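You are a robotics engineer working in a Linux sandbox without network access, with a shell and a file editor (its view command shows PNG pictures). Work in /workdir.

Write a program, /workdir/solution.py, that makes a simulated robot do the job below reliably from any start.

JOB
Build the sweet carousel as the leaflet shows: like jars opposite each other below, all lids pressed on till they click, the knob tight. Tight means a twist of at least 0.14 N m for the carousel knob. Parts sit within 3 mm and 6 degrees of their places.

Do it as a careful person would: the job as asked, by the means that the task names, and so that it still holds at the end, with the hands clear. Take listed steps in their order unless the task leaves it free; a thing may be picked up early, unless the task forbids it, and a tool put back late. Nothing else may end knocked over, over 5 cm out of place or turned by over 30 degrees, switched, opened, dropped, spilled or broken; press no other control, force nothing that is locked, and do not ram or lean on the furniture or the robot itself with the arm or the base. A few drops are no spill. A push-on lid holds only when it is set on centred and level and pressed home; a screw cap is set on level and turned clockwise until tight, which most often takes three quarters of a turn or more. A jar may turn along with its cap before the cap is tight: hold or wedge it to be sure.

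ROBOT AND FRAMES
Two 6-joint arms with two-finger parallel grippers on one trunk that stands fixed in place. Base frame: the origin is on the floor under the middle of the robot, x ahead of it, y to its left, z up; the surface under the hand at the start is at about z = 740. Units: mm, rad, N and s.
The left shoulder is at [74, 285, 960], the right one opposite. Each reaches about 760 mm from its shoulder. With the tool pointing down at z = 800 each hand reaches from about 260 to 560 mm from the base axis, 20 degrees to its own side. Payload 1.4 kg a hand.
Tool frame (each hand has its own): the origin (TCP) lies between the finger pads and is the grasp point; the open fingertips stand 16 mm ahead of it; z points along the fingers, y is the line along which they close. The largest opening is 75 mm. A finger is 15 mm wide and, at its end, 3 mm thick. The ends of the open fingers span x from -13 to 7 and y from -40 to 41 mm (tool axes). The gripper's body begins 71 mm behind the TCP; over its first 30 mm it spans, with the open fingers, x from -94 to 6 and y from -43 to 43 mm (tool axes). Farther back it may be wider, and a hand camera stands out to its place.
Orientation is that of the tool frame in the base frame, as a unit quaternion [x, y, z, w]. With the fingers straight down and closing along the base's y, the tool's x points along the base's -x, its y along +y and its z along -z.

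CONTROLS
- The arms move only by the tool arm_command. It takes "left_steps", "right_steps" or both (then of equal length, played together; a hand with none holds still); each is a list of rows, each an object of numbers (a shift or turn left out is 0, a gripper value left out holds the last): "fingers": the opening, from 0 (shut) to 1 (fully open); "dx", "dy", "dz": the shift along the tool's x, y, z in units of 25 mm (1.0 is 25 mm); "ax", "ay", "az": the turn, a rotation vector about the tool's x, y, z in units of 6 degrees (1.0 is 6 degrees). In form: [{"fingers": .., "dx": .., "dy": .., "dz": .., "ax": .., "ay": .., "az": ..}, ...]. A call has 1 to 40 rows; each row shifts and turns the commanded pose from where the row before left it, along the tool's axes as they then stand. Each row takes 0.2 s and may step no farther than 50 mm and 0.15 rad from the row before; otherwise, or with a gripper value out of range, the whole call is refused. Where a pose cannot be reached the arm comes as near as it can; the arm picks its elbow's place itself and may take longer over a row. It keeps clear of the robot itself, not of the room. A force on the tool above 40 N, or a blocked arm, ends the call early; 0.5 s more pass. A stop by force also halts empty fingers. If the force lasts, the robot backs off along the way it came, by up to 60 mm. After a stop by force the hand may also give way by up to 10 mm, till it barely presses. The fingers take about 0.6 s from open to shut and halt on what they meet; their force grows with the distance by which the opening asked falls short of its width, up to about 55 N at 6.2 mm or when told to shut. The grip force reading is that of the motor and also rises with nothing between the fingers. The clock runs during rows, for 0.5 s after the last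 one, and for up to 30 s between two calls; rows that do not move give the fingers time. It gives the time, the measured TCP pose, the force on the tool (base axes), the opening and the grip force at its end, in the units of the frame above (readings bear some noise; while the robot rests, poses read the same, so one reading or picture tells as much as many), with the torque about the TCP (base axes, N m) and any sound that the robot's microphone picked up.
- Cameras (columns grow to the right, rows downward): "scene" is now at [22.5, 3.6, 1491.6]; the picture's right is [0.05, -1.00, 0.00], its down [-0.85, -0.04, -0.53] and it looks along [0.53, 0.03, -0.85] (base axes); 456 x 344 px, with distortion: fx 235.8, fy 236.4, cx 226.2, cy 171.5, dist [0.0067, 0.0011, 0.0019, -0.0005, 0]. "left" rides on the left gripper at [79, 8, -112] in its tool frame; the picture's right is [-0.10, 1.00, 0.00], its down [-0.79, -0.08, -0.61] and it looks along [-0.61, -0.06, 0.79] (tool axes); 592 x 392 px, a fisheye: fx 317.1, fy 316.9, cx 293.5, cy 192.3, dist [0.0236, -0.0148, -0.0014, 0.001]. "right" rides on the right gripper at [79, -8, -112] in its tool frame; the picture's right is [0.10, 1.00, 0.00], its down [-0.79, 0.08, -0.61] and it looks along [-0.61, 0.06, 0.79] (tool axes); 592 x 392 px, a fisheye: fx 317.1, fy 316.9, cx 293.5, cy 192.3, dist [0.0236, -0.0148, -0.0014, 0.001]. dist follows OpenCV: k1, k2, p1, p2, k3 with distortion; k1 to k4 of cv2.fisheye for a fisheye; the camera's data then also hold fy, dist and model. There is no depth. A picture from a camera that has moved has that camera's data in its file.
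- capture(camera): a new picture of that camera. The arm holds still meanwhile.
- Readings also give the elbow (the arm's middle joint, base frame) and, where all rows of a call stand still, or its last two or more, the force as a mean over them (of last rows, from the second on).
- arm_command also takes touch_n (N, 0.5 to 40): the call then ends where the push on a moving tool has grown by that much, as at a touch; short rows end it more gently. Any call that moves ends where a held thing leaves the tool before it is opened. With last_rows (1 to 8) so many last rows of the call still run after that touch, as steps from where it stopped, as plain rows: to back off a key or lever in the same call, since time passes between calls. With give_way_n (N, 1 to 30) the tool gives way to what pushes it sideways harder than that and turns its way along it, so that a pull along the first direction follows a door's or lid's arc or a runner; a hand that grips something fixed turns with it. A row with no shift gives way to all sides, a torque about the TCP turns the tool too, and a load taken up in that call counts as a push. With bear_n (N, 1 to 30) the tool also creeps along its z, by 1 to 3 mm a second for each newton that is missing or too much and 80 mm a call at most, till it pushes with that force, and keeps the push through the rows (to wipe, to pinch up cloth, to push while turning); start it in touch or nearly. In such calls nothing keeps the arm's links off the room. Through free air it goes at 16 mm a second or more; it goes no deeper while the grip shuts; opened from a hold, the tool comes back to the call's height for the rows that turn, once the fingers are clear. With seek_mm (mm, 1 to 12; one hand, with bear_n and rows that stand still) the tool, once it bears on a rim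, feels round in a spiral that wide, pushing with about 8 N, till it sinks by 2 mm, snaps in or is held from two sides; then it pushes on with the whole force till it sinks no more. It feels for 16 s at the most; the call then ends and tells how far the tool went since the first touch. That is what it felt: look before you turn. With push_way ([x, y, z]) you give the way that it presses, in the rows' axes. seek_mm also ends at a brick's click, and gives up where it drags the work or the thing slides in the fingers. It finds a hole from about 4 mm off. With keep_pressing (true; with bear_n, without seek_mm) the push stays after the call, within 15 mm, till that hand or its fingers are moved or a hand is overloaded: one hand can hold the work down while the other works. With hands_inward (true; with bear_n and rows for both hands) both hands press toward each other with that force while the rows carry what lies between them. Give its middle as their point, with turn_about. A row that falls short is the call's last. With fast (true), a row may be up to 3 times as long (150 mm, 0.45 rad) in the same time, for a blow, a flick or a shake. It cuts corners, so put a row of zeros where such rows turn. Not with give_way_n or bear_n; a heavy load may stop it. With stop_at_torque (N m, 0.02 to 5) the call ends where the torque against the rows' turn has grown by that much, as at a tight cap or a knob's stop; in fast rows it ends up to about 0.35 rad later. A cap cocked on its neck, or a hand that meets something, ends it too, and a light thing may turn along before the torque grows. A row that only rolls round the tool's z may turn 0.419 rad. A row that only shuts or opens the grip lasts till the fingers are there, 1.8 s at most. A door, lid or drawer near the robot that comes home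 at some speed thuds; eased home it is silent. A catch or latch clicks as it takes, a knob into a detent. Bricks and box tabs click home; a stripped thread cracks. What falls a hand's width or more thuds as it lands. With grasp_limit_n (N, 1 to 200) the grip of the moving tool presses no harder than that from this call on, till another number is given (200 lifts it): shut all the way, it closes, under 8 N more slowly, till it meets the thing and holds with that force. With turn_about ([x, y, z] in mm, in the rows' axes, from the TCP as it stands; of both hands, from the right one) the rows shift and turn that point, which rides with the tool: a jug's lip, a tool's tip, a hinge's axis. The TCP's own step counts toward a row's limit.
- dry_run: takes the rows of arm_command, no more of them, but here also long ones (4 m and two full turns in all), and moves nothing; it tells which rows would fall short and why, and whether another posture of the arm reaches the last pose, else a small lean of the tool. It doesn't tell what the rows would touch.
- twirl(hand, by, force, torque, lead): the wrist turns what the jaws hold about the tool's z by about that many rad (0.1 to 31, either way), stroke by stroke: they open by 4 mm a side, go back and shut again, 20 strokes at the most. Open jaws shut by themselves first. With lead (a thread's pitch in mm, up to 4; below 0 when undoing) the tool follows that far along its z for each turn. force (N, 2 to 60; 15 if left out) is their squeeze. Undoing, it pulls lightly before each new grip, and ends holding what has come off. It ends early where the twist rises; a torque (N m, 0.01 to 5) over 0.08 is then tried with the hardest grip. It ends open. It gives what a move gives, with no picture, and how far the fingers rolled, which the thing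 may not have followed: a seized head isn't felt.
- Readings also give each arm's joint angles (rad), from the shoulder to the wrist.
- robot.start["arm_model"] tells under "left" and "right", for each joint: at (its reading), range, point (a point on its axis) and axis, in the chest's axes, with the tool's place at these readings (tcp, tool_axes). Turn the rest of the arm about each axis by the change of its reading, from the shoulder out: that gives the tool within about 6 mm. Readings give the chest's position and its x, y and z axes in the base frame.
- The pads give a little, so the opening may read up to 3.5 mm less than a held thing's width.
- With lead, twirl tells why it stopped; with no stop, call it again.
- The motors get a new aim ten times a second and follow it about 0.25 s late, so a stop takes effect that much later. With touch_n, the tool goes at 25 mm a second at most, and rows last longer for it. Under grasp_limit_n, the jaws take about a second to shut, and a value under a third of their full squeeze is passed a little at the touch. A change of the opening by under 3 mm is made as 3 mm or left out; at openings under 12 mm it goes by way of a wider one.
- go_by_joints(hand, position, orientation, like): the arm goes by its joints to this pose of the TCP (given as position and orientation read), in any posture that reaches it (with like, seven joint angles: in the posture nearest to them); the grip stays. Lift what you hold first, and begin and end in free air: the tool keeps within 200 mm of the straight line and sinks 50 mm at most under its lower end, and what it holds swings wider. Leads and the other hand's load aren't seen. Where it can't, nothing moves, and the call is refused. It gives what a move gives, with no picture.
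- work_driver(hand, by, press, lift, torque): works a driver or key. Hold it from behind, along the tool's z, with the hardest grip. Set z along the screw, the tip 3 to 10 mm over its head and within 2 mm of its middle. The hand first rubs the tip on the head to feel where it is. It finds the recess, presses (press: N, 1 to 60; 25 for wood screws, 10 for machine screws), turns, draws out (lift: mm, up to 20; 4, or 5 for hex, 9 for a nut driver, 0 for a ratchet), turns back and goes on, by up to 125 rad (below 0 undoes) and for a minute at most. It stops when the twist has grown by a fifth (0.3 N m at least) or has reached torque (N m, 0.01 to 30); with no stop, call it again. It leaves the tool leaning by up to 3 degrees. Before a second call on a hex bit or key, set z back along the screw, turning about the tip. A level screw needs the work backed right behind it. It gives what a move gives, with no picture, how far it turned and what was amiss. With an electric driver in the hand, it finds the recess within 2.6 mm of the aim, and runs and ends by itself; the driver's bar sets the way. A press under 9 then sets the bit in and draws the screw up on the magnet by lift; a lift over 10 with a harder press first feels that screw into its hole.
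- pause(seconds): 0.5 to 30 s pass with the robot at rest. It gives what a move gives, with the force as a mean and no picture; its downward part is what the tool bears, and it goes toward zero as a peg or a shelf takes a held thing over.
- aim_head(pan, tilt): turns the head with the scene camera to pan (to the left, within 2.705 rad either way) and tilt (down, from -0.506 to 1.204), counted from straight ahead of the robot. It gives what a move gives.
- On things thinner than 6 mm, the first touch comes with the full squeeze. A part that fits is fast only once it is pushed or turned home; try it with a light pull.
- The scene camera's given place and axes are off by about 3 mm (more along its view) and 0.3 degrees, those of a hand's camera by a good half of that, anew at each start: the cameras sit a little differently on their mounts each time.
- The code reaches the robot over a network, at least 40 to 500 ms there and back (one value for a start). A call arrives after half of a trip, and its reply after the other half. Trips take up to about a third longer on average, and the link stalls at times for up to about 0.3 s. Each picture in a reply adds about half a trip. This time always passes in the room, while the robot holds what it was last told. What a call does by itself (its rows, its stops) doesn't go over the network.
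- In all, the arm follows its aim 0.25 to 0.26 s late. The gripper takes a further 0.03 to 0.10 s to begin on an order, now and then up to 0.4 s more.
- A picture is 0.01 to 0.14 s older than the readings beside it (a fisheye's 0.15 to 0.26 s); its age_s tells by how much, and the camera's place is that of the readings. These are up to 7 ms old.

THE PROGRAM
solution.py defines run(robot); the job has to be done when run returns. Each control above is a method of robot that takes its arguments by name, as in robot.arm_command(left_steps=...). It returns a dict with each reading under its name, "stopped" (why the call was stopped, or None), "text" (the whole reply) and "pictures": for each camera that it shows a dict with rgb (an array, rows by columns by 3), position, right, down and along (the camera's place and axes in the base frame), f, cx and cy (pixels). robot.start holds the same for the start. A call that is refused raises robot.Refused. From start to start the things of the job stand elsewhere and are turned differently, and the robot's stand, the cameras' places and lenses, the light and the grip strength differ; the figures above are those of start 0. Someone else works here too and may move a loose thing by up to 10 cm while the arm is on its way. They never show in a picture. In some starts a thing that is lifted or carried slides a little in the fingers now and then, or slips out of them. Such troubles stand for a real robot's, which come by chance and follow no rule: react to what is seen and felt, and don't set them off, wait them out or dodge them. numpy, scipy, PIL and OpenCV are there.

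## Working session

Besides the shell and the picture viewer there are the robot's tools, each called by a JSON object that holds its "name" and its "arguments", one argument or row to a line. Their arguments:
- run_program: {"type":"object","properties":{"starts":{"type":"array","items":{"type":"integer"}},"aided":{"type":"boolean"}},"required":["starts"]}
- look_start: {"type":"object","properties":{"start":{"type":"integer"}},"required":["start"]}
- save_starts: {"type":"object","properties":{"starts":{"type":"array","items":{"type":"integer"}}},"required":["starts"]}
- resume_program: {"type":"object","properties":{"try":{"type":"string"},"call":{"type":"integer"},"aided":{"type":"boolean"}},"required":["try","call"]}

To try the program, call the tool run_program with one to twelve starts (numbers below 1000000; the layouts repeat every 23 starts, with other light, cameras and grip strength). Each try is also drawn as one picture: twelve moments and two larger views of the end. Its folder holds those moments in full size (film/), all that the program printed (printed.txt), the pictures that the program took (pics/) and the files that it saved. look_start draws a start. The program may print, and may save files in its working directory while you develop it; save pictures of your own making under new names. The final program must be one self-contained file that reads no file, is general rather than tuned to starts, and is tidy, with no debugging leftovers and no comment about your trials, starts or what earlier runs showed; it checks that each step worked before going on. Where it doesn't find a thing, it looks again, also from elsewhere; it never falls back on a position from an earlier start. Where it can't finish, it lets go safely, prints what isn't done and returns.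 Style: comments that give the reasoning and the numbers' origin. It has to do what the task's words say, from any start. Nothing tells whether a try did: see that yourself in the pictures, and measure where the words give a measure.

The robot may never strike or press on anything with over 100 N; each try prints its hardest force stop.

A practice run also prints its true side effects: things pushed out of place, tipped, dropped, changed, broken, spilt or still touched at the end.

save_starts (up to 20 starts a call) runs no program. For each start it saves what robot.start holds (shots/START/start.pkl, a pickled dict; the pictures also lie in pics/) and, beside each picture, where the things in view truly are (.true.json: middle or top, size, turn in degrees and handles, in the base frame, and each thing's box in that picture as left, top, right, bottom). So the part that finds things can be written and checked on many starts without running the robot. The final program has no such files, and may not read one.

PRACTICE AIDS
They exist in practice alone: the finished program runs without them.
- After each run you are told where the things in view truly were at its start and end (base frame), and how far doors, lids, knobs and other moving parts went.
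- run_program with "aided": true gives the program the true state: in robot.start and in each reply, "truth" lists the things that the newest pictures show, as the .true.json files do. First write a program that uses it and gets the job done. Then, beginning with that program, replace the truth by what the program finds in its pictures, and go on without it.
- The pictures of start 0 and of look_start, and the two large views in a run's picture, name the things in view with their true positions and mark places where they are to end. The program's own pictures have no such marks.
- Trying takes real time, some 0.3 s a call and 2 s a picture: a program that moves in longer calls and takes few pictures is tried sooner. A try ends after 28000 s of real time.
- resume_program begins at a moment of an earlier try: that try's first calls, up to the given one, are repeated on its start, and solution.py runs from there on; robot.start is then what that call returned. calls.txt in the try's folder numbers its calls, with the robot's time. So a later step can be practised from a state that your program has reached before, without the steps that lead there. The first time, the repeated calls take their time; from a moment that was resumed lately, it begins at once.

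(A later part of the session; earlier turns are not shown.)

{"name": "run_program", "arguments": {
  "starts": [151,152,153,154,155,156,157,158,159,160,161,172],
  "aided": true
}}

```text
start 151: the program ran to its end; ended at 1389 s after 599 calls; force stops 0; side effects: none; picture: runs/058_start151/film.png
truly, at the start (base frame, mm): carousel foot middle [495.0, 209.0, 850.0], turned -90.0 degrees; nylon washer middle [387.0, 142.0, 744.0], turned -174.0 degrees; large carousel tier middle [466.0, 567.0, 755.0], turned -102.0 degrees; lemon drop jar middle [541.0, 85.0, 774.0], turned -95.0 degrees; grape drop jar middle [313.0, -109.0, 774.0], turned -2.0 degrees; lemon drop jar middle [611.0, -296.0, 774.0], turned 56.0 degrees; grape drop jar middle [443.0, -217.0, 774.0], turned -58.0 degrees; small carousel tier middle [325.0, 368.0, 770.0], turned -90.0 degrees; mint drop jar middle [466.0, 55.0, 768.0], turned -92.0 degrees; mint drop jar middle [396.0, 66.0, 768.0], turned 173.0 degrees; mint drop jar middle [527.0, -201.0, 768.0], turned -23.0 degrees; spindle sleeve middle [346.0, 207.0, 777.0], turned -12.0 degrees; large jar lid middle [573.0, -98.0, 747.0], turned -97.0 degrees; large jar lid middle [481.0, -34.0, 747.0], turned 44.0 degrees; large jar lid middle [397.0, -80.0, 747.0], turned -154.0 degrees; large jar lid middle [496.0, -121.0, 747.0], turned -16.0 degrees
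truly, at the end (base frame, mm): large carousel tier middle [496.0, 209.0, 798.0], turned 134.0 degrees; grape drop jar middle [493.0, 145.0, 820.0], turned 73.0 degrees; lemon drop jar middle [432.0, 211.0, 820.0], turned 118.0 degrees; grape drop jar middle [497.0, 272.0, 820.0], turned -42.0 degrees; small carousel tier middle [495.0, 208.0, 918.0], turned 176.0 degrees; mint drop jar middle [479.0, 159.0, 919.0], turned 168.0 degrees; mint drop jar middle [462.0, 249.0, 919.0], turned 93.0 degrees; mint drop jar middle [547.0, 217.0, 919.0], turned -178.0 degrees; large jar lid middle [497.0, 272.0, 853.0], turned -178.0 degrees; large jar lid middle [493.0, 145.0, 854.0], turned 2.0 degrees; large jar lid middle [432.0, 211.0, 854.0], turned -12.0 degrees; small jar lid middle [462.0, 249.0, 946.0], turned 143.0 degrees; small jar lid middle [479.0, 159.0, 946.0], turned -115.0 degrees; small jar lid middle [547.0, 217.0, 947.0], turned 57.0 degrees; carousel knob middle [495.0, 209.0, 965.0], turned -21.0 degrees
599 1389s end

start 152: the program ran to its end; ended at 1302 s after 580 calls; force stops 0; side effects: none; picture: runs/058_start152/film.png
truly, at the start (base frame, mm): carousel foot middle [493.0, -15.0, 850.0], turned -91.0 degrees; nylon washer middle [436.0, -307.0, 744.0], turned -108.0 degrees; large carousel tier middle [515.0, 402.0, 755.0], turned 6.0 degrees; lemon drop jar middle [616.0, -121.0, 774.0], turned -87.0 degrees; grape drop jar middle [615.0, -223.0, 774.0], turned -108.0 degrees; lemon drop jar middle [606.0, -429.0, 774.0], turned 2.0 degrees; grape drop jar middle [550.0, -339.0, 774.0], turned -102.0 degrees; small carousel tier middle [404.0, 170.0, 770.0], turned -94.0 degrees; mint drop jar middle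 [495.0, -175.0, 768.0], turned -98.0 degrees; mint drop jar middle [510.0, -256.0, 768.0], turned 34.0 degrees; mint drop jar middle [376.0, -472.0, 768.0], turned 32.0 degrees; spindle sleeve middle [614.0, 67.0, 777.0], turned 34.0 degrees; large jar lid middle [354.0, -4.0, 747.0], turned -40.0 degrees; large jar lid middle [381.0, -191.0, 747.0], turned -109.0 degrees; large jar lid middle [502.0, -463.0, 747.0], turned 47.0 degrees; large jar lid middle [300.0, -178.0, 747.0], turned 44.0 degrees
truly, at the end (base frame, mm): carousel foot middle [493.0, -15.0, 850.0], turned -91.0 degrees; large carousel tier middle [494.0, -15.0, 798.0], turned -11.0 degrees; lemon drop jar middle [459.0, 38.0, 820.0], turned -106.0 degrees; grape drop jar middle [547.0, 21.0, 821.0], turned 109.0 degrees; lemon drop jar middle [530.0, -69.0, 820.0], turned 91.0 degrees; grape drop jar middle [441.0, -51.0, 820.0], turned -93.0 degrees; small carousel tier middle [493.0, -15.0, 918.0], turned 25.0 degrees; mint drop jar middle [454.0, -49.0, 919.0], turned 9.0 degrees; mint drop jar middle [544.0, -32.0, 919.0], turned -118.0 degrees; mint drop jar middle [485.0, 37.0, 919.0], turned 32.0 degrees; spindle sleeve middle [493.0, -15.0, 850.0], turned 22.0 degrees; large jar lid middle [547.0, 21.0, 854.0], turned 91.0 degrees; large jar lid middle [459.0, 38.0, 854.0], turned 51.0 degrees; large jar lid middle [441.0, -51.0, 853.0], turned 26.0 degrees; small jar lid middle [544.0, -32.0, 947.0], turned -37.0 degrees; small jar lid middle [485.0, 37.0, 947.0], turned 120.0 degrees
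580 1302s end

start 153: the program ran to its end; ended at 1733 s after 642 calls; force stops 0; side effects: none; picture: runs/058_start153/film.png
truly, at the start (base frame, mm): carousel foot middle [601.0, 144.0, 850.0], turned -94.0 degrees; nylon washer middle [365.0, -63.0, 744.0], turned 138.0 degrees; large carousel tier middle [487.0, 540.0, 755.0], turned -72.0 degrees; lemon drop jar middle [590.0, 273.0, 774.0], turned 5.0 degrees; grape drop jar middle [557.0, -46.0, 774.0], turned 11.0 degrees; lemon drop jar middle [650.0, -94.0, 774.0], turned -15.0 degrees; grape drop jar middle [618.0, -172.0, 774.0], turned -90.0 degrees; small carousel tier middle [416.0, 307.0, 770.0], turned -92.0 degrees; mint drop jar middle [411.0, 39.0, 768.0], turned 131.0 degrees; mint drop jar middle [407.0, -138.0, 768.0], turned 161.0 degrees; mint drop jar middle [578.0, -312.0, 768.0], turned -99.0 degrees; spindle sleeve middle [547.0, 361.0, 777.0], turned 9.0 degrees; large jar lid middle [471.0, 139.0, 747.0], turned 0.0 degrees; large jar lid middle [330.0, 147.0, 747.0], turned -165.0 degrees; large jar lid middle [473.0, -65.0, 747.0], turned 13.0 degrees; large jar lid middle [638.0, 17.0, 747.0], turned -137.0 degrees
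truly, at the end (base frame, mm): large carousel tier middle [601.0, 144.0, 798.0], turned -56.0 degrees; lemon drop jar middle [539.0, 156.0, 820.0], turned 128.0 degrees; grape drop jar middle [590.0, 79.0, 820.0], turned 155.0 degrees; grape drop jar middle [613.0, 205.0, 821.0], turned 152.0 degrees; small carousel tier middle [601.0, 144.0, 918.0], turned 94.0 degrees; mint drop jar middle [636.0, 184.0, 920.0], turned 52.0 degrees; mint drop jar middle [620.0, 94.0, 919.0], turned 7.0 degrees; mint drop jar middle [548.0, 155.0, 919.0], turned -91.0 degrees; large jar lid middle [589.0, 79.0, 853.0], turned 128.0 degrees; large jar lid middle [613.0, 205.0, 854.0], turned -84.0 degrees; large jar lid middle [539.0, 156.0, 853.0], turned -136.0 degrees; small jar lid middle [636.0, 184.0, 947.0], turned 173.0 degrees; small jar lid middle [620.0, 94.0, 946.0], turned -122.0 degrees; small jar lid middle [548.0, 155.0, 946.0], turned 44.0 degrees; carousel knob middle [601.0, 144.0, 965.0], turned 64.0 degrees
642 1732s end

start 154: the program ran to its end; ended at 1418 s after 622 calls; force stops 0; side effects: none; picture: runs/058_start154/film.png
truly, at the start (base frame, mm): carousel foot middle [522.0, 182.0, 850.0], turned -90.0 degrees; nylon washer middle [376.0, 509.0, 744.0], turned 20.0 degrees; large carousel tier middle [522.0, 530.0, 755.0], turned -95.0 degrees; lemon drop jar middle [522.0, 366.0, 774.0], turned 18.0 degrees; grape drop jar middle [613.0, -80.0, 774.0], turned 168.0 degrees; lemon drop jar middle [326.0, -154.0, 774.0], turned -90.0 degrees; grape drop jar middle [596.0, -180.0, 774.0], turned -77.0 degrees; small carousel tier middle [353.0, 369.0, 770.0], turned -91.0 degrees; mint drop jar middle [316.0, 101.0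, 768.0], turned -122.0 degrees; mint drop jar middle [696.0, 175.0, 768.0], turned 17.0 degrees; mint drop jar middle [517.0, -271.0, 768.0], turned 41.0 degrees; spindle sleeve middle [313.0, 191.0, 777.0], turned 46.0 degrees; large jar lid middle [530.0, 17.0, 747.0], turned 178.0 degrees; large jar lid middle [414.0, -278.0, 747.0], turned -7.0 degrees; large jar lid middle [418.0, -12.0, 747.0], turned 155.0 degrees; large jar lid middle [450.0, -123.0, 747.0], turned -49.0 degrees
truly, at the end (base frame, mm): large carousel tier middle [523.0, 181.0, 798.0], turned -148.0 degrees; lemon drop jar middle [462.0, 196.0, 820.0], turned 11.0 degrees; grape drop jar middle [538.0, 243.0, 821.0], turned 177.0 degrees; grape drop jar middle [509.0, 120.0, 820.0], turned 9.0 degrees; small carousel tier middle [523.0, 182.0, 918.0], turned -143.0 degrees; mint drop jar middle [470.0, 191.0, 919.0], turned -33.0 degrees; mint drop jar middle [556.0, 223.0, 920.0], turned -109.0 degrees; mint drop jar middle [544.0, 134.0, 919.0], turned -148.0 degrees; large jar lid middle [462.0, 196.0, 853.0], turned -47.0 degrees; large jar lid middle [508.0, 120.0, 853.0], turned 62.0 degrees; small jar lid middle [470.0, 191.0, 946.0], turned 47.0 degrees; small jar lid middle [556.0, 223.0, 947.0], turned -111.0 degrees; small jar lid middle [543.0, 134.0, 946.0], turned -153.0 degrees; carousel knob middle [523.0, 182.0, 965.0], turned -105.0 degrees
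622 1418s end

start 155: the program ran to its end; ended at 1336 s after 587 calls; force stops 0; side effects: none; picture: runs/058_start155/film.png
truly, at the start (base frame, mm): carousel foot middle [536.0, 136.0, 850.0], turned -100.0 degrees; nylon washer middle [375.0, 76.0, 744.0], turned -91.0 degrees; large carousel tier middle [419.0, 526.0, 755.0], turned 0.0 degrees; lemon drop jar middle [369.0, -14.0, 774.0], turned 65.0 degrees; grape drop jar middle [607.0, -42.0, 774.0], turned 11.0 degrees; lemon drop jar middle [578.0, -133.0, 774.0], turned 146.0 degrees; grape drop jar middle [606.0, -215.0, 774.0], turned -93.0 degrees; small carousel tier middle [383.0, 328.0, 770.0], turned -90.0 degrees; mint drop jar middle [515.0, -13.0, 768.0], turned -97.0 degrees; mint drop jar middle [463.0, -144.0, 768.0], turned -119.0 degrees; mint drop jar middle [584.0, -338.0, 768.0], turned 106.0 degrees; spindle sleeve middle [604.0, 323.0, 777.0], turned -162.0 degrees; large jar lid middle [536.0, 341.0, 747.0], turned 99.0 degrees; large jar lid middle [444.0, 2.0, 747.0], turned 86.0 degrees; large jar lid middle [429.0, -252.0, 747.0], turned 40.0 degrees; large jar lid middle [412.0, 134.0, 747.0], turned 1.0 degrees
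truly, at the end (base frame, mm): large carousel tier middle [537.0, 136.0, 798.0], turned -153.0 degrees; lemon drop jar middle [556.0, 196.0, 820.0], turned 24.0 degrees; grape drop jar middle [476.0, 156.0, 820.0], turned 22.0 degrees; lemon drop jar middle [518.0, 76.0, 820.0], turned -132.0 degrees; small carousel tier middle [537.0, 136.0, 918.0], turned -29.0 degrees; mint drop jar middle [573.0, 173.0, 919.0], turned 145.0 degrees; mint drop jar middle [487.0, 149.0, 919.0], turned -6.0 degrees; mint drop jar middle [553.0, 86.0, 919.0], turned -69.0 degrees; large jar lid middle [476.0, 156.0, 853.0], turned 147.0 degrees; large jar lid middle [517.0, 76.0, 853.0], turned -171.0 degrees; large jar lid middle [556.0, 196.0, 853.0], turned -96.0 degrees; small jar lid middle [487.0, 149.0, 946.0], turned 66.0 degrees; small jar lid middle [553.0, 86.0, 947.0], turned -66.0 degrees; small jar lid middle [573.0, 173.0, 947.0], turned 34.0 degrees; carousel knob middle [536.0, 136.0, 965.0], turned -68.0 degrees
587 1336s end

start 156: the program ran to its end; ended at 1368 s after 606 calls; force stops 0; side effects: none; picture: runs/058_start156/film.png
truly, at the start (base frame, mm): carousel foot middle [565.0, -8.0, 850.0], turned -84.0 degrees; nylon washer middle [423.0, -4.0, 744.0], turned 145.0 degrees; large carousel tier middle [562.0, 342.0, 755.0], turned -83.0 degrees; lemon drop jar middle [539.0, -145.0, 774.0], turned -125.0 degrees; grape drop jar middle [548.0, -324.0, 774.0], turned 70.0 degrees; lemon drop jar middle [652.0, -337.0, 774.0], turned -70.0 degrees; grape drop jar middle [600.0, -502.0, 774.0], turned -51.0 degrees; small carousel tier middle [425.0, 168.0, 770.0], turned -90.0 degrees; mint drop jar middle [521.0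, -230.0, 768.0], turned 8.0 degrees; mint drop jar middle [368.0, -150.0, 768.0], turned 82.0 degrees; mint drop jar middle [478.0, -466.0, 768.0], turned -132.0 degrees; spindle sleeve middle [610.0, 120.0, 777.0], turned -99.0 degrees; large jar lid middle [391.0, -80.0, 747.0], turned -1.0 degrees; large jar lid middle [667.0, -240.0, 747.0], turned -20.0 degrees; large jar lid middle [346.0, -227.0, 747.0], turned 169.0 degrees; large jar lid middle [419.0, -362.0, 747.0], turned -94.0 degrees
truly, at the end (base frame, mm): carousel foot middle [565.0, -8.0, 850.0], turned -84.0 degrees; large carousel tier middle [565.0, -8.0, 798.0], turned -106.0 degrees; lemon drop jar middle [535.0, 47.0, 820.0], turned 176.0 degrees; grape drop jar middle [510.0, -40.0, 820.0], turned 69.0 degrees; lemon drop jar middle [597.0, -65.0, 820.0], turned 9.0 degrees; grape drop jar middle [622.0, 22.0, 821.0], turned -161.0 degrees; small carousel tier middle [565.0, -8.0, 918.0], turned -98.0 degrees; mint drop jar middle [524.0, -40.0, 919.0], turned 98.0 degrees; mint drop jar middle [560.0, 44.0, 920.0], turned 159.0 degrees; mint drop jar middle [614.0, -27.0, 920.0], turned 103.0 degrees; spindle sleeve middle [565.0, -8.0, 850.0], turned -125.0 degrees; large jar lid middle [535.0, 47.0, 854.0], turned -60.0 degrees; large jar lid middle [510.0, -40.0, 853.0], turned 167.0 degrees; large jar lid middle [622.0, 22.0, 854.0], turned 134.0 degrees; small jar lid middle [560.0, 44.0, 947.0], turned -105.0 degrees; small jar lid middle [524.0, -41.0, 946.0], turned 122.0 degrees
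306 624s Trying again, as the right arm was stopped: stopped in row 7 (right hand): the held thing left the tool; the commanded pose is now the measured one.
606 1368s end

start 157: the program ran to its end; ended at 1664 s after 639 calls; force stops 0; side effects: none; picture: runs/058_start157/film.png
truly, at the start (base frame, mm): carousel foot middle [521.0, 181.0, 850.0], turned -83.0 degrees; nylon washer middle [593.0, 386.0, 744.0], turned -177.0 degrees; large carousel tier middle [479.0, 572.0, 755.0], turned -91.0 degrees; lemon drop jar middle [609.0, 51.0, 774.0], turned -85.0 degrees; grape drop jar middle [603.0, -67.0, 774.0], turned -98.0 degrees; lemon drop jar middle [620.0, -159.0, 774.0], turned 23.0 degrees; grape drop jar middle [605.0, -292.0, 774.0], turned -22.0 degrees; small carousel tier middle [375.0, 368.0, 770.0], turned -90.0 degrees; mint drop jar middle [462.0, 46.0, 768.0], turned -134.0 degrees; mint drop jar middle [316.0, -123.0, 768.0], turned 19.0 degrees; mint drop jar middle [516.0, -99.0, 768.0], turned 30.0 degrees; spindle sleeve middle [636.0, 190.0, 777.0], turned 113.0 degrees; large jar lid middle [308.0, -232.0, 747.0], turned 36.0 degrees; large jar lid middle [381.0, 26.0, 747.0], turned 138.0 degrees; large jar lid middle [417.0, -269.0, 747.0], turned 165.0 degrees; large jar lid middle [423.0, -192.0, 747.0], turned -165.0 degrees
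truly, at the end (base frame, mm): large carousel tier middle [521.0, 180.0, 798.0], turned -140.0 degrees; lemon drop jar middle [527.0, 243.0, 820.0], turned -90.0 degrees; lemon drop jar middle [516.0, 118.0, 820.0], turned 109.0 degrees; grape drop jar middle [458.0, 187.0, 820.0], turned 53.0 degrees; small carousel tier middle [521.0, 181.0, 918.0], turned -34.0 degrees; mint drop jar middle [561.0, 214.0, 919.0], turned 30.0 degrees; mint drop jar middle [472.0, 199.0, 919.0], turned -59.0 degrees; mint drop jar middle [532.0, 130.0, 919.0], turned 109.0 degrees; large jar lid middle [527.0, 243.0, 853.0], turned -81.0 degrees; large jar lid middle [458.0, 187.0, 853.0], turned -62.0 degrees; large jar lid middle [516.0, 118.0, 854.0], turned -28.0 degrees; small jar lid middle [532.0, 130.0, 947.0], turned -148.0 degrees; small jar lid middle [561.0, 214.0, 946.0], turned 152.0 degrees; small jar lid middle [472.0, 199.0, 946.0], turned 30.0 degrees; carousel knob middle [521.0, 181.0, 965.0], turned -77.0 degrees
639 1664s end

start 158: the program ran to its end; ended at 1519 s after 577 calls; force stops 0; side effects: none; picture: runs/058_start158/film.png
truly, at the start (base frame, mm): carousel foot middle [524.0, 93.0, 850.0], turned -92.0 degrees; nylon washer middle [399.0, 57.0, 744.0], turned 48.0 degrees; large carousel tier middle [555.0, 431.0, 755.0], turned -95.0 degrees; lemon drop jar middle [622.0, -36.0, 774.0], turned -107.0 degrees; grape drop jar middle [641.0, -137.0, 774.0], turned -92.0 degrees; lemon drop jar middle [612.0, -218.0, 774.0], turned -77.0 degrees; grape drop jar middle [470.0, -42.0, 774.0], turned 42.0 degrees; small carousel tier middle [425.0, 268.0, 770.0], turned -90.0 degrees; mint drop jar middle [382.0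, 125.0, 768.0], turned -153.0 degrees; mint drop jar middle [562.0, -311.0, 768.0], turned 102.0 degrees; mint drop jar middle [445.0, -326.0, 768.0], turned -168.0 degrees; spindle sleeve middle [603.0, 207.0, 777.0], turned -148.0 degrees; large jar lid middle [450.0, -204.0, 747.0], turned -139.0 degrees; large jar lid middle [365.0, -106.0, 747.0], turned -65.0 degrees; large jar lid middle [535.0, -176.0, 747.0], turned -13.0 degrees; large jar lid middle [516.0, -387.0, 747.0], turned -103.0 degrees
truly, at the end (base frame, mm): large carousel tier middle [524.0, 92.0, 798.0], turned 116.0 degrees; grape drop jar middle [546.0, 152.0, 820.0], turned -99.0 degrees; lemon drop jar middle [464.0, 115.0, 820.0], turned -82.0 degrees; grape drop jar middle [503.0, 33.0, 820.0], turned 101.0 degrees; small carousel tier middle [524.0, 92.0, 918.0], turned -35.0 degrees; mint drop jar middle [475.0, 111.0, 919.0], turned -73.0 degrees; mint drop jar middle [564.0, 126.0, 919.0], turned 19.0 degrees; mint drop jar middle [535.0, 40.0, 920.0], turned 3.0 degrees; large jar lid middle [463.0, 115.0, 853.0], turned 108.0 degrees; large jar lid middle [503.0, 33.0, 854.0], turned 76.0 degrees; large jar lid middle [545.0, 152.0, 853.0], turned -117.0 degrees; small jar lid middle [535.0, 40.0, 947.0], turned -6.0 degrees; small jar lid middle [563.0, 126.0, 947.0], turned 62.0 degrees; small jar lid middle [475.0, 111.0, 946.0], turned 167.0 degrees; carousel knob middle [524.0, 93.0, 965.0], turned 98.0 degrees
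577 1518s end

start 159: the program ran to its end; ended at 1322 s after 569 calls; force stops 0; side effects: none; picture: runs/058_start159/film.png
truly, at the start (base frame, mm): carousel foot middle [507.0, 82.0, 850.0], turned -94.0 degrees; nylon washer middle [474.0, 229.0, 744.0], turned -171.0 degrees; large carousel tier middle [488.0, 362.0, 755.0], turned -90.0 degrees; lemon drop jar middle [554.0, -92.0, 774.0], turned -99.0 degrees; grape drop jar middle [285.0, -389.0, 774.0], turned -163.0 degrees; lemon drop jar middle [453.0, -172.0, 774.0], turned -81.0 degrees; grape drop jar middle [526.0, -377.0, 774.0], turned 149.0 degrees; small carousel tier middle [317.0, 176.0, 770.0], turned -95.0 degrees; mint drop jar middle [473.0, -37.0, 768.0], turned -93.0 degrees; mint drop jar middle [550.0, -199.0, 768.0], turned 141.0 degrees; mint drop jar middle [240.0, -87.0, 768.0], turned -144.0 degrees; spindle sleeve middle [266.0, 343.0, 777.0], turned 85.0 degrees; large jar lid middle [438.0, -314.0, 747.0], turned -75.0 degrees; large jar lid middle [242.0, 10.0, 747.0], turned 71.0 degrees; large jar lid middle [363.0, -203.0, 747.0], turned 21.0 degrees; large jar lid middle [334.0, -291.0, 747.0], turned 6.0 degrees
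truly, at the end (base frame, mm): carousel foot middle [507.0, 82.0, 850.0], turned -94.0 degrees; large carousel tier middle [508.0, 82.0, 798.0], turned -177.0 degrees; lemon drop jar middle [554.0, 40.0, 820.0], turned 50.0 degrees; grape drop jar middle [551.0, 129.0, 820.0], turned -174.0 degrees; lemon drop jar middle [462.0, 125.0, 820.0], turned -55.0 degrees; grape drop jar middle [465.0, 36.0, 820.0], turned -125.0 degrees; small carousel tier middle [508.0, 83.0, 918.0], turned 31.0 degrees; mint drop jar middle [494.0, 133.0, 919.0], turned -174.0 degrees; mint drop jar middle [559.0, 71.0, 919.0], turned -9.0 degrees; mint drop jar middle [473.0, 44.0, 919.0], turned 16.0 degrees; spindle sleeve middle [508.0, 82.0, 850.0], turned -32.0 degrees; large jar lid middle [551.0, 129.0, 853.0], turned -170.0 degrees; large jar lid middle [462.0, 125.0, 853.0], turned -3.0 degrees; large jar lid middle [465.0, 36.0, 855.0], turned 17.0 degrees; small jar lid middle [473.0, 44.0, 946.0], turned -114.0 degrees; small jar lid middle [559.0, 71.0, 946.0], turned -130.0 degrees
569 1322s end

start 160: the program ran to its end; ended at 1401 s after 598 calls; force stops 0; side effects: none; picture: runs/058_start160/film.png
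truly, at the start (base frame, mm): carousel foot middle [463.0, 184.0, 850.0], turned -89.0 degrees; nylon washer middle [336.0, 187.0, 744.0], turned 2.0 degrees; large carousel tier middle [393.0, 620.0, 755.0], turned 89.0 degrees; lemon drop jar middle [510.0, 48.0, 774.0], turned -95.0 degrees; grape drop jar middle [542.0, -183.0, 774.0], turned 160.0 degrees; lemon drop jar middle [547.0, -87.0, 774.0], turned 4.0 degrees; grape drop jar middle [423.0, 61.0, 774.0], turned -91.0 degrees; small carousel tier middle [402.0, 379.0, 770.0], turned -104.0 degrees; mint drop jar middle [445.0, -34.0, 768.0], turned 6.0 degrees; mint drop jar middle [598.0, -304.0, 768.0], turned -89.0 degrees; mint drop jar middle [286.0, -25.0, 768.0], turned 94.0 degrees; spindle sleeve middle [350.0, 237.0, 777.0], turned -124.0 degrees; large jar lid middle [256.0, 223.0, 747.0], turned -88.0 degrees; large jar lid middle [366.0, -34.0, 747.0], turned -108.0 degrees; large jar lid middle [425.0, -140.0, 747.0], turned 32.0 degrees; large jar lid middle [306.0, -263.0, 747.0], turned -147.0 degrees
truly, at the end (base frame, mm): large carousel tier middle [463.0, 184.0, 798.0], turned 20.0 degrees; grape drop jar middle [437.0, 126.0, 820.0], turned 96.0 degrees; lemon drop jar middle [404.0, 209.0, 820.0], turned -47.0 degrees; grape drop jar middle [489.0, 241.0, 821.0], turned 134.0 degrees; small carousel tier middle [463.0, 184.0, 918.0], turned 93.0 degrees; mint drop jar middle [498.0, 223.0, 920.0], turned -74.0 degrees; mint drop jar middle [411.0, 196.0, 919.0], turned -113.0 degrees; mint drop jar middle [481.0, 134.0, 919.0], turned -96.0 degrees; large jar lid middle [437.0, 126.0, 853.0], turned -30.0 degrees; large jar lid middle [404.0, 209.0, 853.0], turned 101.0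 degrees; small jar lid middle [498.0, 223.0, 947.0], turned 169.0 degrees; small jar lid middle [481.0, 134.0, 946.0], turned -86.0 degrees; small jar lid middle [411.0, 196.0, 946.0], turned -73.0 degrees; carousel knob middle [463.0, 184.0, 965.0], turned 120.0 degrees
598 1401s end

start 161: the program ran to its end; ended at 1505 s after 600 calls; force stops 0; side effects: none; picture: runs/058_start161/film.png
truly, at the start (base frame, mm): carousel foot middle [530.0, -7.0, 850.0], turned -87.0 degrees; nylon washer middle [340.0, 21.0, 744.0], turned 62.0 degrees; large carousel tier middle [510.0, 402.0, 755.0], turned -21.0 degrees; lemon drop jar middle [576.0, 141.0, 774.0], turned -69.0 degrees; grape drop jar middle [609.0, -131.0, 774.0], turned -95.0 degrees; lemon drop jar middle [499.0, -400.0, 774.0], turned -90.0 degrees; grape drop jar middle [559.0, -501.0, 774.0], turned 8.0 degrees; small carousel tier middle [363.0, 173.0, 770.0], turned -90.0 degrees; mint drop jar middle [589.0, -389.0, 768.0], turned -18.0 degrees; mint drop jar middle [530.0, -186.0, 768.0], turned 95.0 degrees; mint drop jar middle [350.0, -338.0, 768.0], turned 18.0 degrees; spindle sleeve middle [310.0, -91.0, 777.0], turned 125.0 degrees; large jar lid middle [397.0, -143.0, 747.0], turned -179.0 degrees; large jar lid middle [512.0, -280.0, 747.0], turned -71.0 degrees; large jar lid middle [425.0, -243.0, 747.0], turned 22.0 degrees; large jar lid middle [354.0, -422.0, 747.0], turned 66.0 degrees
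truly, at the end (base frame, mm): carousel foot middle [530.0, -7.0, 850.0], turned -87.0 degrees; large carousel tier middle [531.0, -7.0, 798.0], turned -96.0 degrees; lemon drop jar middle [492.0, 43.0, 820.0], turned -66.0 degrees; grape drop jar middle [581.0, 32.0, 821.0], turned 88.0 degrees; lemon drop jar middle [571.0, -56.0, 820.0], turned 75.0 degrees; grape drop jar middle [480.0, -47.0, 820.0], turned 104.0 degrees; small carousel tier middle [531.0, -7.0, 918.0], turned -98.0 degrees; mint drop jar middle [490.0, -39.0, 919.0], turned 90.0 degrees; mint drop jar middle [526.0, 45.0, 919.0], turned 146.0 degrees; mint drop jar middle [580.0, -26.0, 919.0], turned -112.0 degrees; spindle sleeve middle [531.0, -7.0, 850.0], turned 86.0 degrees; large jar lid middle [581.0, 32.0, 854.0], turned -173.0 degrees; large jar lid middle [492.0, 43.0, 853.0], turned 2.0 degrees; large jar lid middle [480.0, -47.0, 853.0], turned 44.0 degrees; small jar lid middle [526.0, 45.0, 947.0], turned 113.0 degrees; small jar lid middle [580.0, -27.0, 947.0], turned -162.0 degrees
600 1505s end

start 172: the program ran to its end; ended at 1436 s after 597 calls; force stops 0; side effects: none; picture: runs/058_start172/film.png
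truly, at the start (base frame, mm): carousel foot middle [403.0, 474.0, 850.0], turned -45.0 degrees; nylon washer middle [353.0, 241.0, 744.0], turned -66.0 degrees; large carousel tier middle [101.0, 752.0, 755.0], turned 21.0 degrees; lemon drop jar middle [598.0, 422.0, 774.0], turned -129.0 degrees; grape drop jar middle [498.0, 304.0, 774.0], turned -113.0 degrees; lemon drop jar middle [655.0, 314.0, 774.0], turned -39.0 degrees; grape drop jar middle [661.0, 114.0, 774.0], turned -109.0 degrees; small carousel tier middle [190.0, 510.0, 770.0], turned -41.0 degrees; mint drop jar middle [506.0, 561.0, 768.0], turned -130.0 degrees; mint drop jar middle [741.0, 266.0, 768.0], turned -125.0 degrees; mint drop jar middle [573.0, 345.0, 768.0], turned -54.0 degrees; spindle sleeve middle [521.0, 437.0, 777.0], turned 39.0 degrees; large jar lid middle [403.0, 206.0, 747.0], turned -131.0 degrees; large jar lid middle [293.0, 398.0, 747.0], turned -146.0 degrees; large jar lid middle [587.0, 230.0, 747.0], turned 21.0 degrees; large jar lid middle [449.0, 119.0, 747.0], turned -14.0 degrees
truly, at the end (base frame, mm): carousel foot middle [403.0, 474.0, 850.0], turned -45.0 degrees; large carousel tier middle [404.0, 474.0, 798.0], turned 67.0 degrees; grape drop jar middle [428.0, 416.0, 820.0], turned -81.0 degrees; lemon drop jar middle [343.0, 451.0, 820.0], turned -63.0 degrees; grape drop jar middle [379.0, 532.0, 821.0], turned 159.0 degrees; small carousel tier middle [404.0, 474.0, 918.0], turned 50.0 degrees; mint drop jar middle [382.0, 427.0, 919.0], turned -54.0 degrees; mint drop jar middle [374.0, 518.0, 919.0], turned -158.0 degrees; mint drop jar middle [456.0, 480.0, 919.0], turned -176.0 degrees; large jar lid middle [343.0, 451.0, 853.0],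 turned -144.0 degrees; large jar lid middle [428.0, 416.0, 853.0], turned -82.0 degrees; small jar lid middle [456.0, 480.0, 947.0], turned 12.0 degrees; small jar lid middle [382.0, 426.0, 946.0], turned 78.0 degrees; small jar lid middle [374.0, 518.0, 947.0], turned -65.0 degrees; carousel knob middle [403.0, 474.0, 965.0], turned -156.0 degrees
597 1436s end
```

```bash
cd /workdir && python dev/summ.py 058 | cut -c1-170; cat src/a_base.py
```

```text
tart151 wig 4 handon 0 turn 8 stand 0 bring 19 push [17, 17, 21, 17, 17, 17, 17]
tart152 wig 2 handon 1 turn 5 stand 0 bring 20 push [17, 17, 17, 21, 17, 17, 17] 6:ss0[214,-291,740]
tart153 wig 5 handon 1 turn 9 stand 0 bring 20 push [17, 17, 17, 21, 17, 17, 17] 16:mj1[615,-338,740]
tart154 wig 5 handon 1 turn 8 stand 0 bring 20 push [21, 17, 17, 17, 17, 17, 17]
tart155 wig 1 handon 0 turn 8 stand 0 bring 20 push [17, 17, 17, 17, 17, 17, 17] 16:wl3[450,-204,740]
tart156 wig 1 handon 0 turn 6 stand 0 bring 20 push [21, 17, 17, 17, 17, 17, 17] 16:mj2[512,-505,740] 307:st0[428,158,808]
tart157 wig 2 handon 1 turn 9 stand 0 bring 20 push [17, 17, 21, 17, 17, 17, 17] 6:ss0[300,-107,740] 19:ss0[635,187,740]
tart158 wig 4 handon 1 turn 7 stand 0 bring 20 push [17, 19, 17, 21, 17, 17, 17]
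tart159 wig 2 handon 0 turn 6 stand 0 bring 20 push [17, 17, 17, 17, 17, 17, 17] 140:gj1[275,-417,740]
tart160 wig 3 handon 0 turn 8 stand 0 bring 19 push [17, 17, 17, 17, 17, 17, 17]
tart161 wig 4 handon 0 turn 7 stand 0 bring 20 push [21, 17, 17, 17, 17, 17, 17] 20:ww0[337,21,740]
tart172 wig 2 handon 2 turn 8 stand 0 bring 22 push [21, 17, 21, 17, 17, 17, 17]
"""Builds the sweet carousel in the order of its leaflet.

The arms' readings are several millimetres and degrees off, while the holes leave well under a millimetre of play.
So one Kalman filter holds the errors of both arms and all cameras together with the pose of every part, and each
picture refines it through the parts' edges. Every step is planned from that filter and checked in a new picture.
Units are mm, rad and N; a pose is a 4x4 matrix in the base frame.
"""
import itertools
import re
from collections import namedtuple
from contextlib import contextmanager, suppress
from functools import partial
from typing import NamedTuple

import cv2
import numpy as np
from scipy.spatial import ConvexHull
from scipy.spatial.transform import Rotation

TABLE = 740.0
UP = np.array([0.0, 0.0, 1.0])
DEG = np.pi / 180


class Trouble(Exception):
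    """A step did not work; the text says what was seen or felt."""


# ---------------------------------------------------------------- geometry

def turn(axis, angle):
    """Rotation matrix about the x (0), y (1) or z (2) axis."""
    c, s = np.cos(angle), np.sin(angle)
    i, j = (axis + 1) % 3, (axis + 2) % 3
    R = np.eye(3)
    R[i, i], R[i, j], R[j, i], R[j, j] = c, -s, s, c
    return R


def frame(p=(0, 0, 0), R=None):
    T = np.eye(4)
    T[:3, 3] = p
    if R is not None:
        T[:3, :3] = R
    return T


def invert(T):
    return frame(-T[:3, 3] @ T[:3, :3], T[:3, :3].T)


def apply(T, points):
    return np.asarray(points, float) @ T[:3, :3].T + T[:3, 3]


def nudge(step):
    """The pose change for three shifts followed by a rotation vector."""
    return frame(step[:3], cv2.Rodrigues(np.array(step[3:], float))[0])


def rotvec(R):
    return Rotation.from_matrix(R).as_rotvec()


def adjoint(T):
    """Takes a small motion in the axes of T to the same motion about the base origin."""
    A = np.zeros((6, 6))
    A[:3, :3] = A[3:, 3:] = T[:3, :3]
    A[:3, 3:] = np.cross(T[:3, 3], T[:3, :3].T).T
    return A


def shifted(T, by):
    return frame(T[:3, 3] + by, T[:3, :3])


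def level(T):
    """T turned by the least angle that stands its z axis upright."""
    axis = np.cross(T[:3, 2], UP)
    return frame(T[:3, 3], nudge(np.r_[0, 0, 0, unit(axis) * tilt(T)])[:3, :3] @ T[:3, :3])


def tilt(T):
    return np.arccos(np.clip(T[2, 2], -1, 1))


def unit(v):
    return v / (np.linalg.norm(v, axis=-1, keepdims=True) + 1e-12)


def ray(angle):
    """Level unit vectors at these bearings."""
    return np.stack([np.cos(angle), np.sin(angle), np.zeros_like(angle, dtype=float)], -1)


def bearing(v):
    return np.arctan2(v[..., 1], v[..., 0])


def apart(a, b):
    return np.hypot(a[..., 0] - b[..., 0], a[..., 1] - b[..., 1])


def wrap(angle, period=2 * np.pi):
    return (angle + period / 2) % period - period / 2


def cheapest(options):
    """Of tuples that begin with a cost, the one with the least."""
    return min(options, key=lambda option: option[0])


def attitude(heading, lean):
    """Tool axes with the fingers closing level, tipped from straight down by lean toward the bearing heading."""
    return turn(2, heading) @ turn(1, np.pi - lean)


# ---------------------------------------------------------------- kinematics
# The link lengths and joint ranges are those of robot.start["arm_model"]; the left arm mirrors the right one.

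SIDE = {"left": -1, "right": 1}
UPPER_ARM, FOREARM, ELBOW_OFFSET, WRIST = 263.9, 244.7, 60.0, 71.8
FLANGE_TO_TCP = np.array([43.9, 0.0, 168.5])
Q_LOW = np.array([-2.58, -1.535, 0.035, -1.535, 0.035, -2.059])
Q_HIGH = np.array([3.02, 2.059, 3.054, 1.535, 3.106, 2.059])
# The front left top corner of the plate that carries the arms, measured in pictures and with dry runs.
PLATE = np.array([155.0, 445.0, 850.0])


def shoulder(hand):
    return np.array([60.0, -300.0 * SIDE[hand], 960.0])


def forward(hand, q):
    """The tool pose, and a point on each joint's axis with the direction of that axis."""
    m = SIDE[hand]
    R1 = turn(2, m * q[0])
    R2, R3, R4 = (R1 @ turn(1, a) for a in np.cumsum(q[1:4]))
    R5 = R4 @ turn(0, m * (q[4] - np.pi / 2))
    R6 = R5 @ turn(2, m * q[5])
    points = np.cumsum([shoulder(hand), 20.2 * R1[:, 0], UPPER_ARM * R2[:, 2],
                        R3 @ [-ELBOW_OFFSET, 0, FOREARM], WRIST * R4[:, 2], np.zeros(3)], 0)
    axes = np.array([m * UP, R1[:, 1], R1[:, 1], R1[:, 1], m * R4[:, 0], m * R5[:, 2]])
    return frame(points[5] + R6 @ FLANGE_TO_TCP, R6), points, axes


def inverse(hand, T):
    """Joint angles with the elbow up; beyond the arm's length they give the stretched arm."""
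    m = SIDE[hand]
    w = apply(T, -FLANGE_TO_TCP) - shoulder(hand)
    A = turn(2, -bearing(w)) @ T[:3, :3]
    pitch = np.arctan2(A[0, 2], A[2, 2]) % (2 * np.pi)
    r = np.hypot(w[0], w[1]) - 20.2 - WRIST * np.sin(pitch)
    z = w[2] - WRIST * np.cos(pitch)
    a, b = UPPER_ARM, np.hypot(ELBOW_OFFSET, FOREARM)
    bend = np.arccos(np.clip((r * r + z * z - a * a - b * b) / (2 * a * b), -1, 1))
    q2 = np.arctan2(r, z) - np.arctan2(b * np.sin(bend), a + b * np.cos(bend))
    q3 = bend + np.arctan2(ELBOW_OFFSET, FOREARM)
    return np.array([m * bearing(w), q2, q3, pitch - q2 - q3,
                     np.pi / 2 - m * np.arcsin(np.clip(A[1, 2], -1, 1)), m * np.arctan2(A[1, 0], A[1, 1])])


def joint_motions(points, axes):
    """How each joint moves the tool, as a motion about the base origin."""
    return np.vstack([np.cross(points, axes).T, axes.T])


def joint_torques(points, axes, at, force):
    """Torques (N m) that a force at a point puts on the joints."""
    return (np.cross(at - points, force) * axes).sum(1) / 1000
```

```bash
cd /workdir && cat src/d_arm.py
```

```text
# ---------------------------------------------------------------- an arm

FULL_OPENING = 75.0
FINGERTIP = np.array([6.5, 0, 16])      # the corner of the fingers that is lowest when the tool leans
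# The joints are springs (N m / rad) with dry friction, so each stops short of its command by a dead band (rad), which
# grows with each N m that the joint bears, give or take a scatter. All were fitted to readings of moves and pushes.
STIFFNESS = np.array([80, 80, 80, 10, 10, 10.0])
DEAD_BAND, DEAD_BAND_PER_NM = np.array([[3.4, .6, 4.2, 3.6, 2.8, 3.6], [0, 1.2, .5, 2.7, 19, 0]]) / 1000
SCATTER = np.array([2.5, 5, 5.5, 6.5, 4, 4]) / 1000
# Mean and spread of the error model: the stand's shift (mm) and tilt; each joint's zero; the links' bending per N m
# at joints 2 to 5; each joint's backlash; and a small rest in each joint that changes as the arm moves on.
ARM_ERRORS = np.r_[np.zeros(12), .001, .002, .006, .004, np.full(6, -.001), np.zeros(6)]
ARM_SPREADS = np.r_[6, 4, 4, .012, .018, .005, np.full(6, .035), .003, .003, .006, .008, np.full(12, .0015)]


def blob(middle, radius=0.0, half_height=0.0, rounding=0.0):
    """Everything that can collide is an upright cylinder with a rounded skin; a ball is one of no size."""
    return [*middle, radius, half_height, rounding]


def gaps(a, b):
    """The distance between each of the blobs a and each of the blobs b; below zero where they overlap."""
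    a, b = a[:, None], b[None]
    across = apart(a, b) - a[..., 3] - b[..., 3]
    up = abs(a[..., 2] - b[..., 2]) - a[..., 4] - b[..., 4]
    return (np.hypot(np.maximum(across, 0), np.maximum(up, 0)) + np.minimum(np.maximum(across, up), 0)
            - a[..., 5] - b[..., 5])


def finger_balls():
    """One finger, its inner face at y = 0: a wedge 15 mm wide and 3 thick at its end, 70 wide and 22 thick near its
    root, where it flares out to the body's width."""
    balls = [(-70, 12, -57, 9), (-87, 13, -61, 8)]
    for z in (14.5, 6, -3, -13, -25, -39, -54):
        r = np.interp(z, (-55, 14.5), (11, 1.5))
        near, far = 7 - r, np.interp(z, (-62, -43, -11, 15), (-66, -52, -31, -8.6)) + r
        balls += [(x, r, z, r) for x in np.linspace(near, far, 3 if z > -10 else 4)]
    return np.array(balls)


FINGER = finger_balls()
# The camera's stalk, the gripper's body as the task gives it, and the wrist behind it.
BODY = np.array([(x, 0, -125, 9) for x in (50, 30, 10)]
                + [(x, y, -80, 15) for x in (-79, -56, -32, -9) for y in (-28, 0, 28)]
                + [(x, y, -67, 4) for x in (-90, -44, 2) for y in (-39, -13, 13, 39)]
                + [(-44, 0, -125, 36), (-44, 0, -168, 40)], float)


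class Drive:
    """How to command an arm so that its joints come to rest where they should. Rows are only steps from the robot's
    own aim, which can't be read and creeps a little with each call. A Kalman filter follows that aim, a passing offset
    of each joint and its friction (as a share of the usual), from where moves in free air end."""

    def __init__(self, hand, pose):
        self.hand, self.aim = hand, pose
        self.offset, self.friction = np.zeros(6), np.ones(6)
        self.sense = np.zeros(6)    # which way each joint last moved, from -1 to 1
        self.cov = np.zeros((18, 18))
        self.cov[12:, 12:] = .15 ** 2 * (1 + np.eye(6))
        self.doubt(.5)

    def doubt(self, shift, turned=None):
        """The aim may have moved by so many mm, and have turned by 5 mrad for each unless the angle is given."""
        spread = adjoint(self.aim) * np.repeat([shift, shift / 200 if turned is None else turned], 3)
        self.cov[:6, :6] += spread @ spread.T

    def command(self, q, dead_band):
        return q + self.offset + self.friction * dead_band * self.sense

    def learn(self, q, dead_band):
        """The arm has come to rest in free air. q: the joint readings, less the joints' give under the load."""
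        fade = np.repeat([1, .85, 1], 6)
        self.offset *= .85
        self.cov = self.cov * np.outer(fade, fade) + np.diag(np.repeat([0, .0015, 0], 6) ** 2)
        T, points, axes = forward(self.hand, self.command(q, dead_band))
        off, rates = T @ invert(self.aim), joint_motions(points, axes)
        mapping = np.hstack([np.eye(6), -rates, -rates * dead_band * self.sense])
        noise = rates * SCATTER ** 2 @ rates.T + np.diag(play(.1, .1) ** 2)
        gain = self.cov @ mapping.T @ np.linalg.inv(mapping @ self.cov @ mapping.T + noise)
        change = gain @ np.r_[off[:3, 3], rotvec(off[:3, :3])]
        self.cov -= gain @ mapping @ self.cov
        self.aim = nudge(change[:6]) @ self.aim
        self.offset += change[6:12]
        self.friction = np.clip(self.friction + change[12:], .3, 2)

    def rows_to(self, goal):
        """The rows that take the aim to this pose; each may hold 50 mm and 0.15 rad."""
        step, self.aim = invert(self.aim) @ goal, goal
        n = int(max(np.linalg.norm(step[:3, 3]) / 49, np.linalg.norm(rotvec(step[:3, :3])) / .147)) + 1
        piece = rotvec(step[:3, :3]) / n
        shifts = [step[:3, 3] @ nudge(np.r_[0, 0, 0, i * piece])[:3, :3] / n for i in range(n)]
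        rows = [np.r_[shift / 25, piece / (6 * DEG)].tolist() for shift in shifts]
        return [dict(zip(("dx", "dy", "dz", "ax", "ay", "az"), row)) for row in rows]


class Arm:
    """Knows where its tool truly is, as far as the belief does, and moves it there."""

    def __init__(self, robot, belief, hand):
        self.robot, self.belief, self.hand = robot, belief, hand
        self.errors = ARM_ERRORS.copy()
        belief.add(self, ARM_SPREADS)
        self.held, self.q, self.push = None, None, 0.0
        self.last_lid = None    # the lid that the hand touched last; a click may come as late as when it lets go
        self.read(robot.start)
        self.drive = Drive(hand, self.read_pose)
        self.mount = invert(self.read_pose) @ camera_frame(robot.start["pictures"][hand])
        self.camera = Node(belief, self, self.mount, play(1.6, 2, .2, .2))
        self.body = np.vstack([[*apply(self.mount, [0, 0, -9]), 17], BODY])

    def read(self, reply):
        self.read_pose = frame(reply[self.hand + "_position"],
                               Rotation.from_quat(reply[self.hand + "_orientation"]).as_matrix())
        self.opening = reply[self.hand + "_gripper_width"]
        if self.last_lid and re.search("snap|click", str(reply.get("heard"))):
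            self.last_lid.clicked = True
        self.set_joints(inverse(self.hand, self.read_pose))

    def set_joints(self, q):
        if self.q is not None:
            # The model's small rest is forgotten over a third of a radian of joint travel.
            kept, rest = np.exp(-np.linalg.norm(q - self.q) / .35), slice(self.states.stop - 6, self.states.stop)
            self.errors[-6:] *= kept
            self.belief.replace(rest, kept * np.eye(len(self.belief.cov))[rest])
            self.belief.cov[rest, rest] += np.diag((1 - kept ** 2) * ARM_SPREADS[-6:] ** 2)
        self.q, self.known = q, None

    def correct(self, change):
        self.errors += change
        self.known = None

    def load(self, q, push=0.0):
        """Joint torques from the weight of what is held, and from pushing down with the fingertips."""
        T, points, axes = forward(self.hand, q)
        weight = self.held.kind.weight if self.held else 0
        return joint_torques(points, axes, apply(T, [0, 0, 8] if self.held else FINGERTIP), (push - weight) * UP)

    def burden(self, q):
        """Joint torques from the weight of the arm and of what it holds."""
        T, points, axes = forward(self.hand, q)
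        torque = self.load(q)
        # Rough weights (N) of the upper arm, forearm, wrist and gripper, each borne by the joints before it.
        for joints, at, weight in ((2, points[1:3].mean(0), 15), (3, points[2:4].mean(0), 10),
                                   (4, points[4], 9), (5, points[5] + 80 * T[:3, 2], 7)):
            torque[:joints] += joint_torques(points, axes, at, -weight * UP)[:joints]
        return torque

    def dead_band(self, q):
        return DEAD_BAND + DEAD_BAND_PER_NM * abs(self.burden(q))

    def effects(self, q):
        """How the true joint angles depend on the errors that follow the stand's."""
        return np.hstack([np.eye(6), np.diag(self.burden(q))[:, 1:5], np.diag(self.drive.sense), np.eye(6)])

    def stand(self):
        return frame(shoulder(self.hand)) @ nudge(self.errors[:6]) @ frame(-shoulder(self.hand))

    def pose(self):
        if self.known is None:
            self.known = self.stand() @ forward(self.hand, self.q + self.effects(self.q) @ self.errors[6:])[0]
        return self.known

    def motion(self):
        effects = self.effects(self.q)
        _, points, axes = forward(self.hand, self.q + effects @ self.errors[6:])
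        J = np.zeros((6, len(self.belief.cov)))
        J[:, self.states] = np.hstack([adjoint(frame(shoulder(self.hand))),
                                       adjoint(self.stand()) @ joint_motions(points, axes) @ effects])
        return J

    def true_joints(self, T):
        return inverse(self.hand, invert(self.stand()) @ T)

    def joints_for(self, T):
        """The joint readings at which the tool truly stands at T."""
        q = self.true_joints(T)
        return q - self.effects(q) @ self.errors[6:]

    def room_in_joints(self, T):
        """How far (rad) the joints stay from their stops at T. An elbow within 0.16 rad of straight counts as one."""
        q = self.true_joints(T) - self.errors[6:12]
        return min((q - Q_LOW).min(), (Q_HIGH - q).min(), q[2] - .4)

    def shakiness(self, T):
        """A cost for an elbow under 0.5 rad from straight, where friction lets the hand stray by 10 mm."""
        return (max(.75 - self.true_joints(T)[2] + self.errors[8], 0) / .15) ** 2

    def balls(self, T, opening):
        """The fingers, at one opening or several, and the rest of the arm as balls (x, y, z, radius), with the tool
        at T. The upper arm's four balls come last."""
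        fingers = np.vstack([(FINGER + [0, width / 2, 0, 0]) * [1, side, 1, 1]
                             for width in np.ravel(opening) for side in (1, -1)])
        _, points, axes = forward(self.hand, inverse(self.hand, T))
        # The fifth joint's motor and its bracket stand out from the wrist, on the side away from the camera.
        out = -SIDE[self.hand] * axes[4]
        links = [(*(points[4] + 66 * out), 38), (*(points[3:5].mean(0) + 45 * out), 38)]
        links += [(*(points[i] + u * (points[i + 1] - points[i])), 48) for i in (2, 1) for u in (.25, .5, .75, 1)]
        fingers, body = (np.c_[apply(T, b[:, :3]), b[:, 3]] for b in (fingers, self.body))
        return fingers, np.vstack([body, links])

    def lowest(self, T, opening):
        """The height of the fingers' lowest point."""
        return min(z - radius for _, _, z, radius in self.balls(T, opening)[0])

    def send(self, aims, opening=None, **options):
        """Plays these commanded poses, at least a row for each; 40 rows fit into a call."""
        drive, rows = self.drive, []
        for aim in aims:
            rows += drive.rows_to(aim)
        if opening is not None:
            rows[0]["fingers"] = float(np.clip(opening / FULL_OPENING, 0, 1))
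        for first in range(0, len(rows), 40):
            reply = self.robot.arm_command(**{self.hand + "_steps": rows[first:first + 40]}, **options)
            self.read(reply)
            drive.doubt(.2, 0)
            if "out of reach" in reply["text"]:
                drive.doubt(15)
            if reply["stopped"]:
                # After a stop the robot aims at where it stands.
                drive.aim, drive.sense, self.push = self.read_pose, np.zeros(6), 0.0
                drive.doubt(3)
                raise Trouble(f"the {self.hand} arm was stopped: {reply['stopped']}")
        return reply

    def follow(self, poses, opening=None, free=True, push=0.0, rest=1):
        """Moves through these true tool poses, pushing down with so many newtons (one figure, or one for each pose).
        Each joint is commanded ahead by its dead band and by its give under the load. free: it ends in free air."""
        # A row that only moves the fingers lasts till they are there.
        drive, before = self.drive, self.q - self.load(self.q, self.push) / STIFFNESS
        aims = [] if opening is None else [drive.aim]
        for T, self.push in zip(poses, np.broadcast_to(push, len(poses))):
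            q = self.joints_for(T)
            q -= self.load(q, self.push) / STIFFNESS
            drive.sense, before = np.clip(drive.sense + (q - before) / .003, -1, 1), q
            aims.append(forward(self.hand, drive.command(q, self.dead_band(q)))[0])
        reply = self.send(aims + aims[-1:] * rest, opening)
        if free and self.short_of(poses[-1]) > 8:
            # Either the aim was lost or something is in the way; both call for starting from where the hand is.
            drive.doubt(15)
        if free:
            drive.learn(self.q - self.load(self.q) / STIFFNESS, self.dead_band(self.q))
        return reply

    def short_of(self, T):
        return np.linalg.norm(self.pose()[:3, 3] - T[:3, 3])

    def move(self, T, step=12, **options):
        """A straight move that starts and ends gently, with rows of this many mm at the most."""
        return self.follow(self.eased(partial(between, self.pose(), T), step), **options)

    def eased(self, path, step):
        """Poses along path(0..1). A radian of turning counts as 300 mm and one of the elbow as 200: near full stretch
        the elbow must swing far for each millimetre, which sets the arm rocking unless it is done slowly."""
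        shares = np.linspace(0, 1, 7)
        poses = [path(u) for u in shares]
        whole = invert(poses[0]) @ poses[-1]
        length = max(np.linalg.norm(whole[:3, 3]), 300 * np.linalg.norm(rotvec(whole[:3, :3])), 1)
        way = np.r_[0, np.cumsum(np.maximum(length / 6, 200 * abs(np.diff([self.true_joints(T)[2] for T in poses]))))]
        return [path(u) for u in np.interp(way[-1] * pace(way[-1] / step), way, shares)]

    def swing(self, stops, step):
        """Poses for swinging about the shoulder from each of these poses to the next."""
        legs = [(a, b) for a, b in zip(stops, stops[1:]) if not np.allclose(a, b)] or [(stops[0], stops[-1])]
        return [T for leg in legs for T in self.eased(partial(swung, self.hand, *leg), step)]

    def strength(self, T):
        """The hardest push (N) at T: an arm counts as blocked once its command runs 130 mm or 0.43 rad ahead."""
        q = self.joints_for(T)
        step = invert(forward(self.hand, q)[0]) @ forward(self.hand, q - self.load(q, 20) / STIFFNESS)[0]
        return 20 * min(125 / np.linalg.norm(step[:3, 3]), .41 / np.linalg.norm(rotvec(step[:3, :3])))

    def grip(self, opening, **options):
        return self.send([self.drive.aim] * 2, opening, **options)


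def between(A, B, u):
    """The pose at the share u of the straight way from A to B."""
    turned = nudge(np.r_[0, 0, 0, u * rotvec(A[:3, :3].T @ B[:3, :3])])[:3, :3]
    return frame(A[:3, 3] + u * (B[:3, 3] - A[:3, 3]), A[:3, :3] @ turned)


def pace(steps):
    """Shares up to 1 on a cosine's pace, for a way that is so many of its longest steps long."""
    n = max(3, int(np.ceil(np.pi / 2 * steps)))
    return (1 - np.cos(np.pi * np.arange(1, n + 1) / n)) / 2


def swung(hand, A, B, u):
    """The pose at the share u of a swing about the shoulder from A to B; it stays in reach where both ends are."""
    hub = frame(shoulder(hand))
    a, b = (bearing(T[:3, 3] - hub[:3, 3]) for T in (A, B))
    flat_a, flat_b = (frame(R=turn(2, -angle)) @ invert(hub) @ T for angle, T in ((a, A), (b, B)))
    flat = between(flat_a, flat_b, u)
    # Far out it keeps to the chord, since an arc would bulge toward whatever stands behind the parts.
    flat[0, 3] = max(min(flat[0, 3], 350), flat[0, 3] * np.cos((b - a) / 2) / np.cos((b - a) * (u - .5)))
    return hub @ frame(R=turn(2, a + u * (b - a))) @ flat
```

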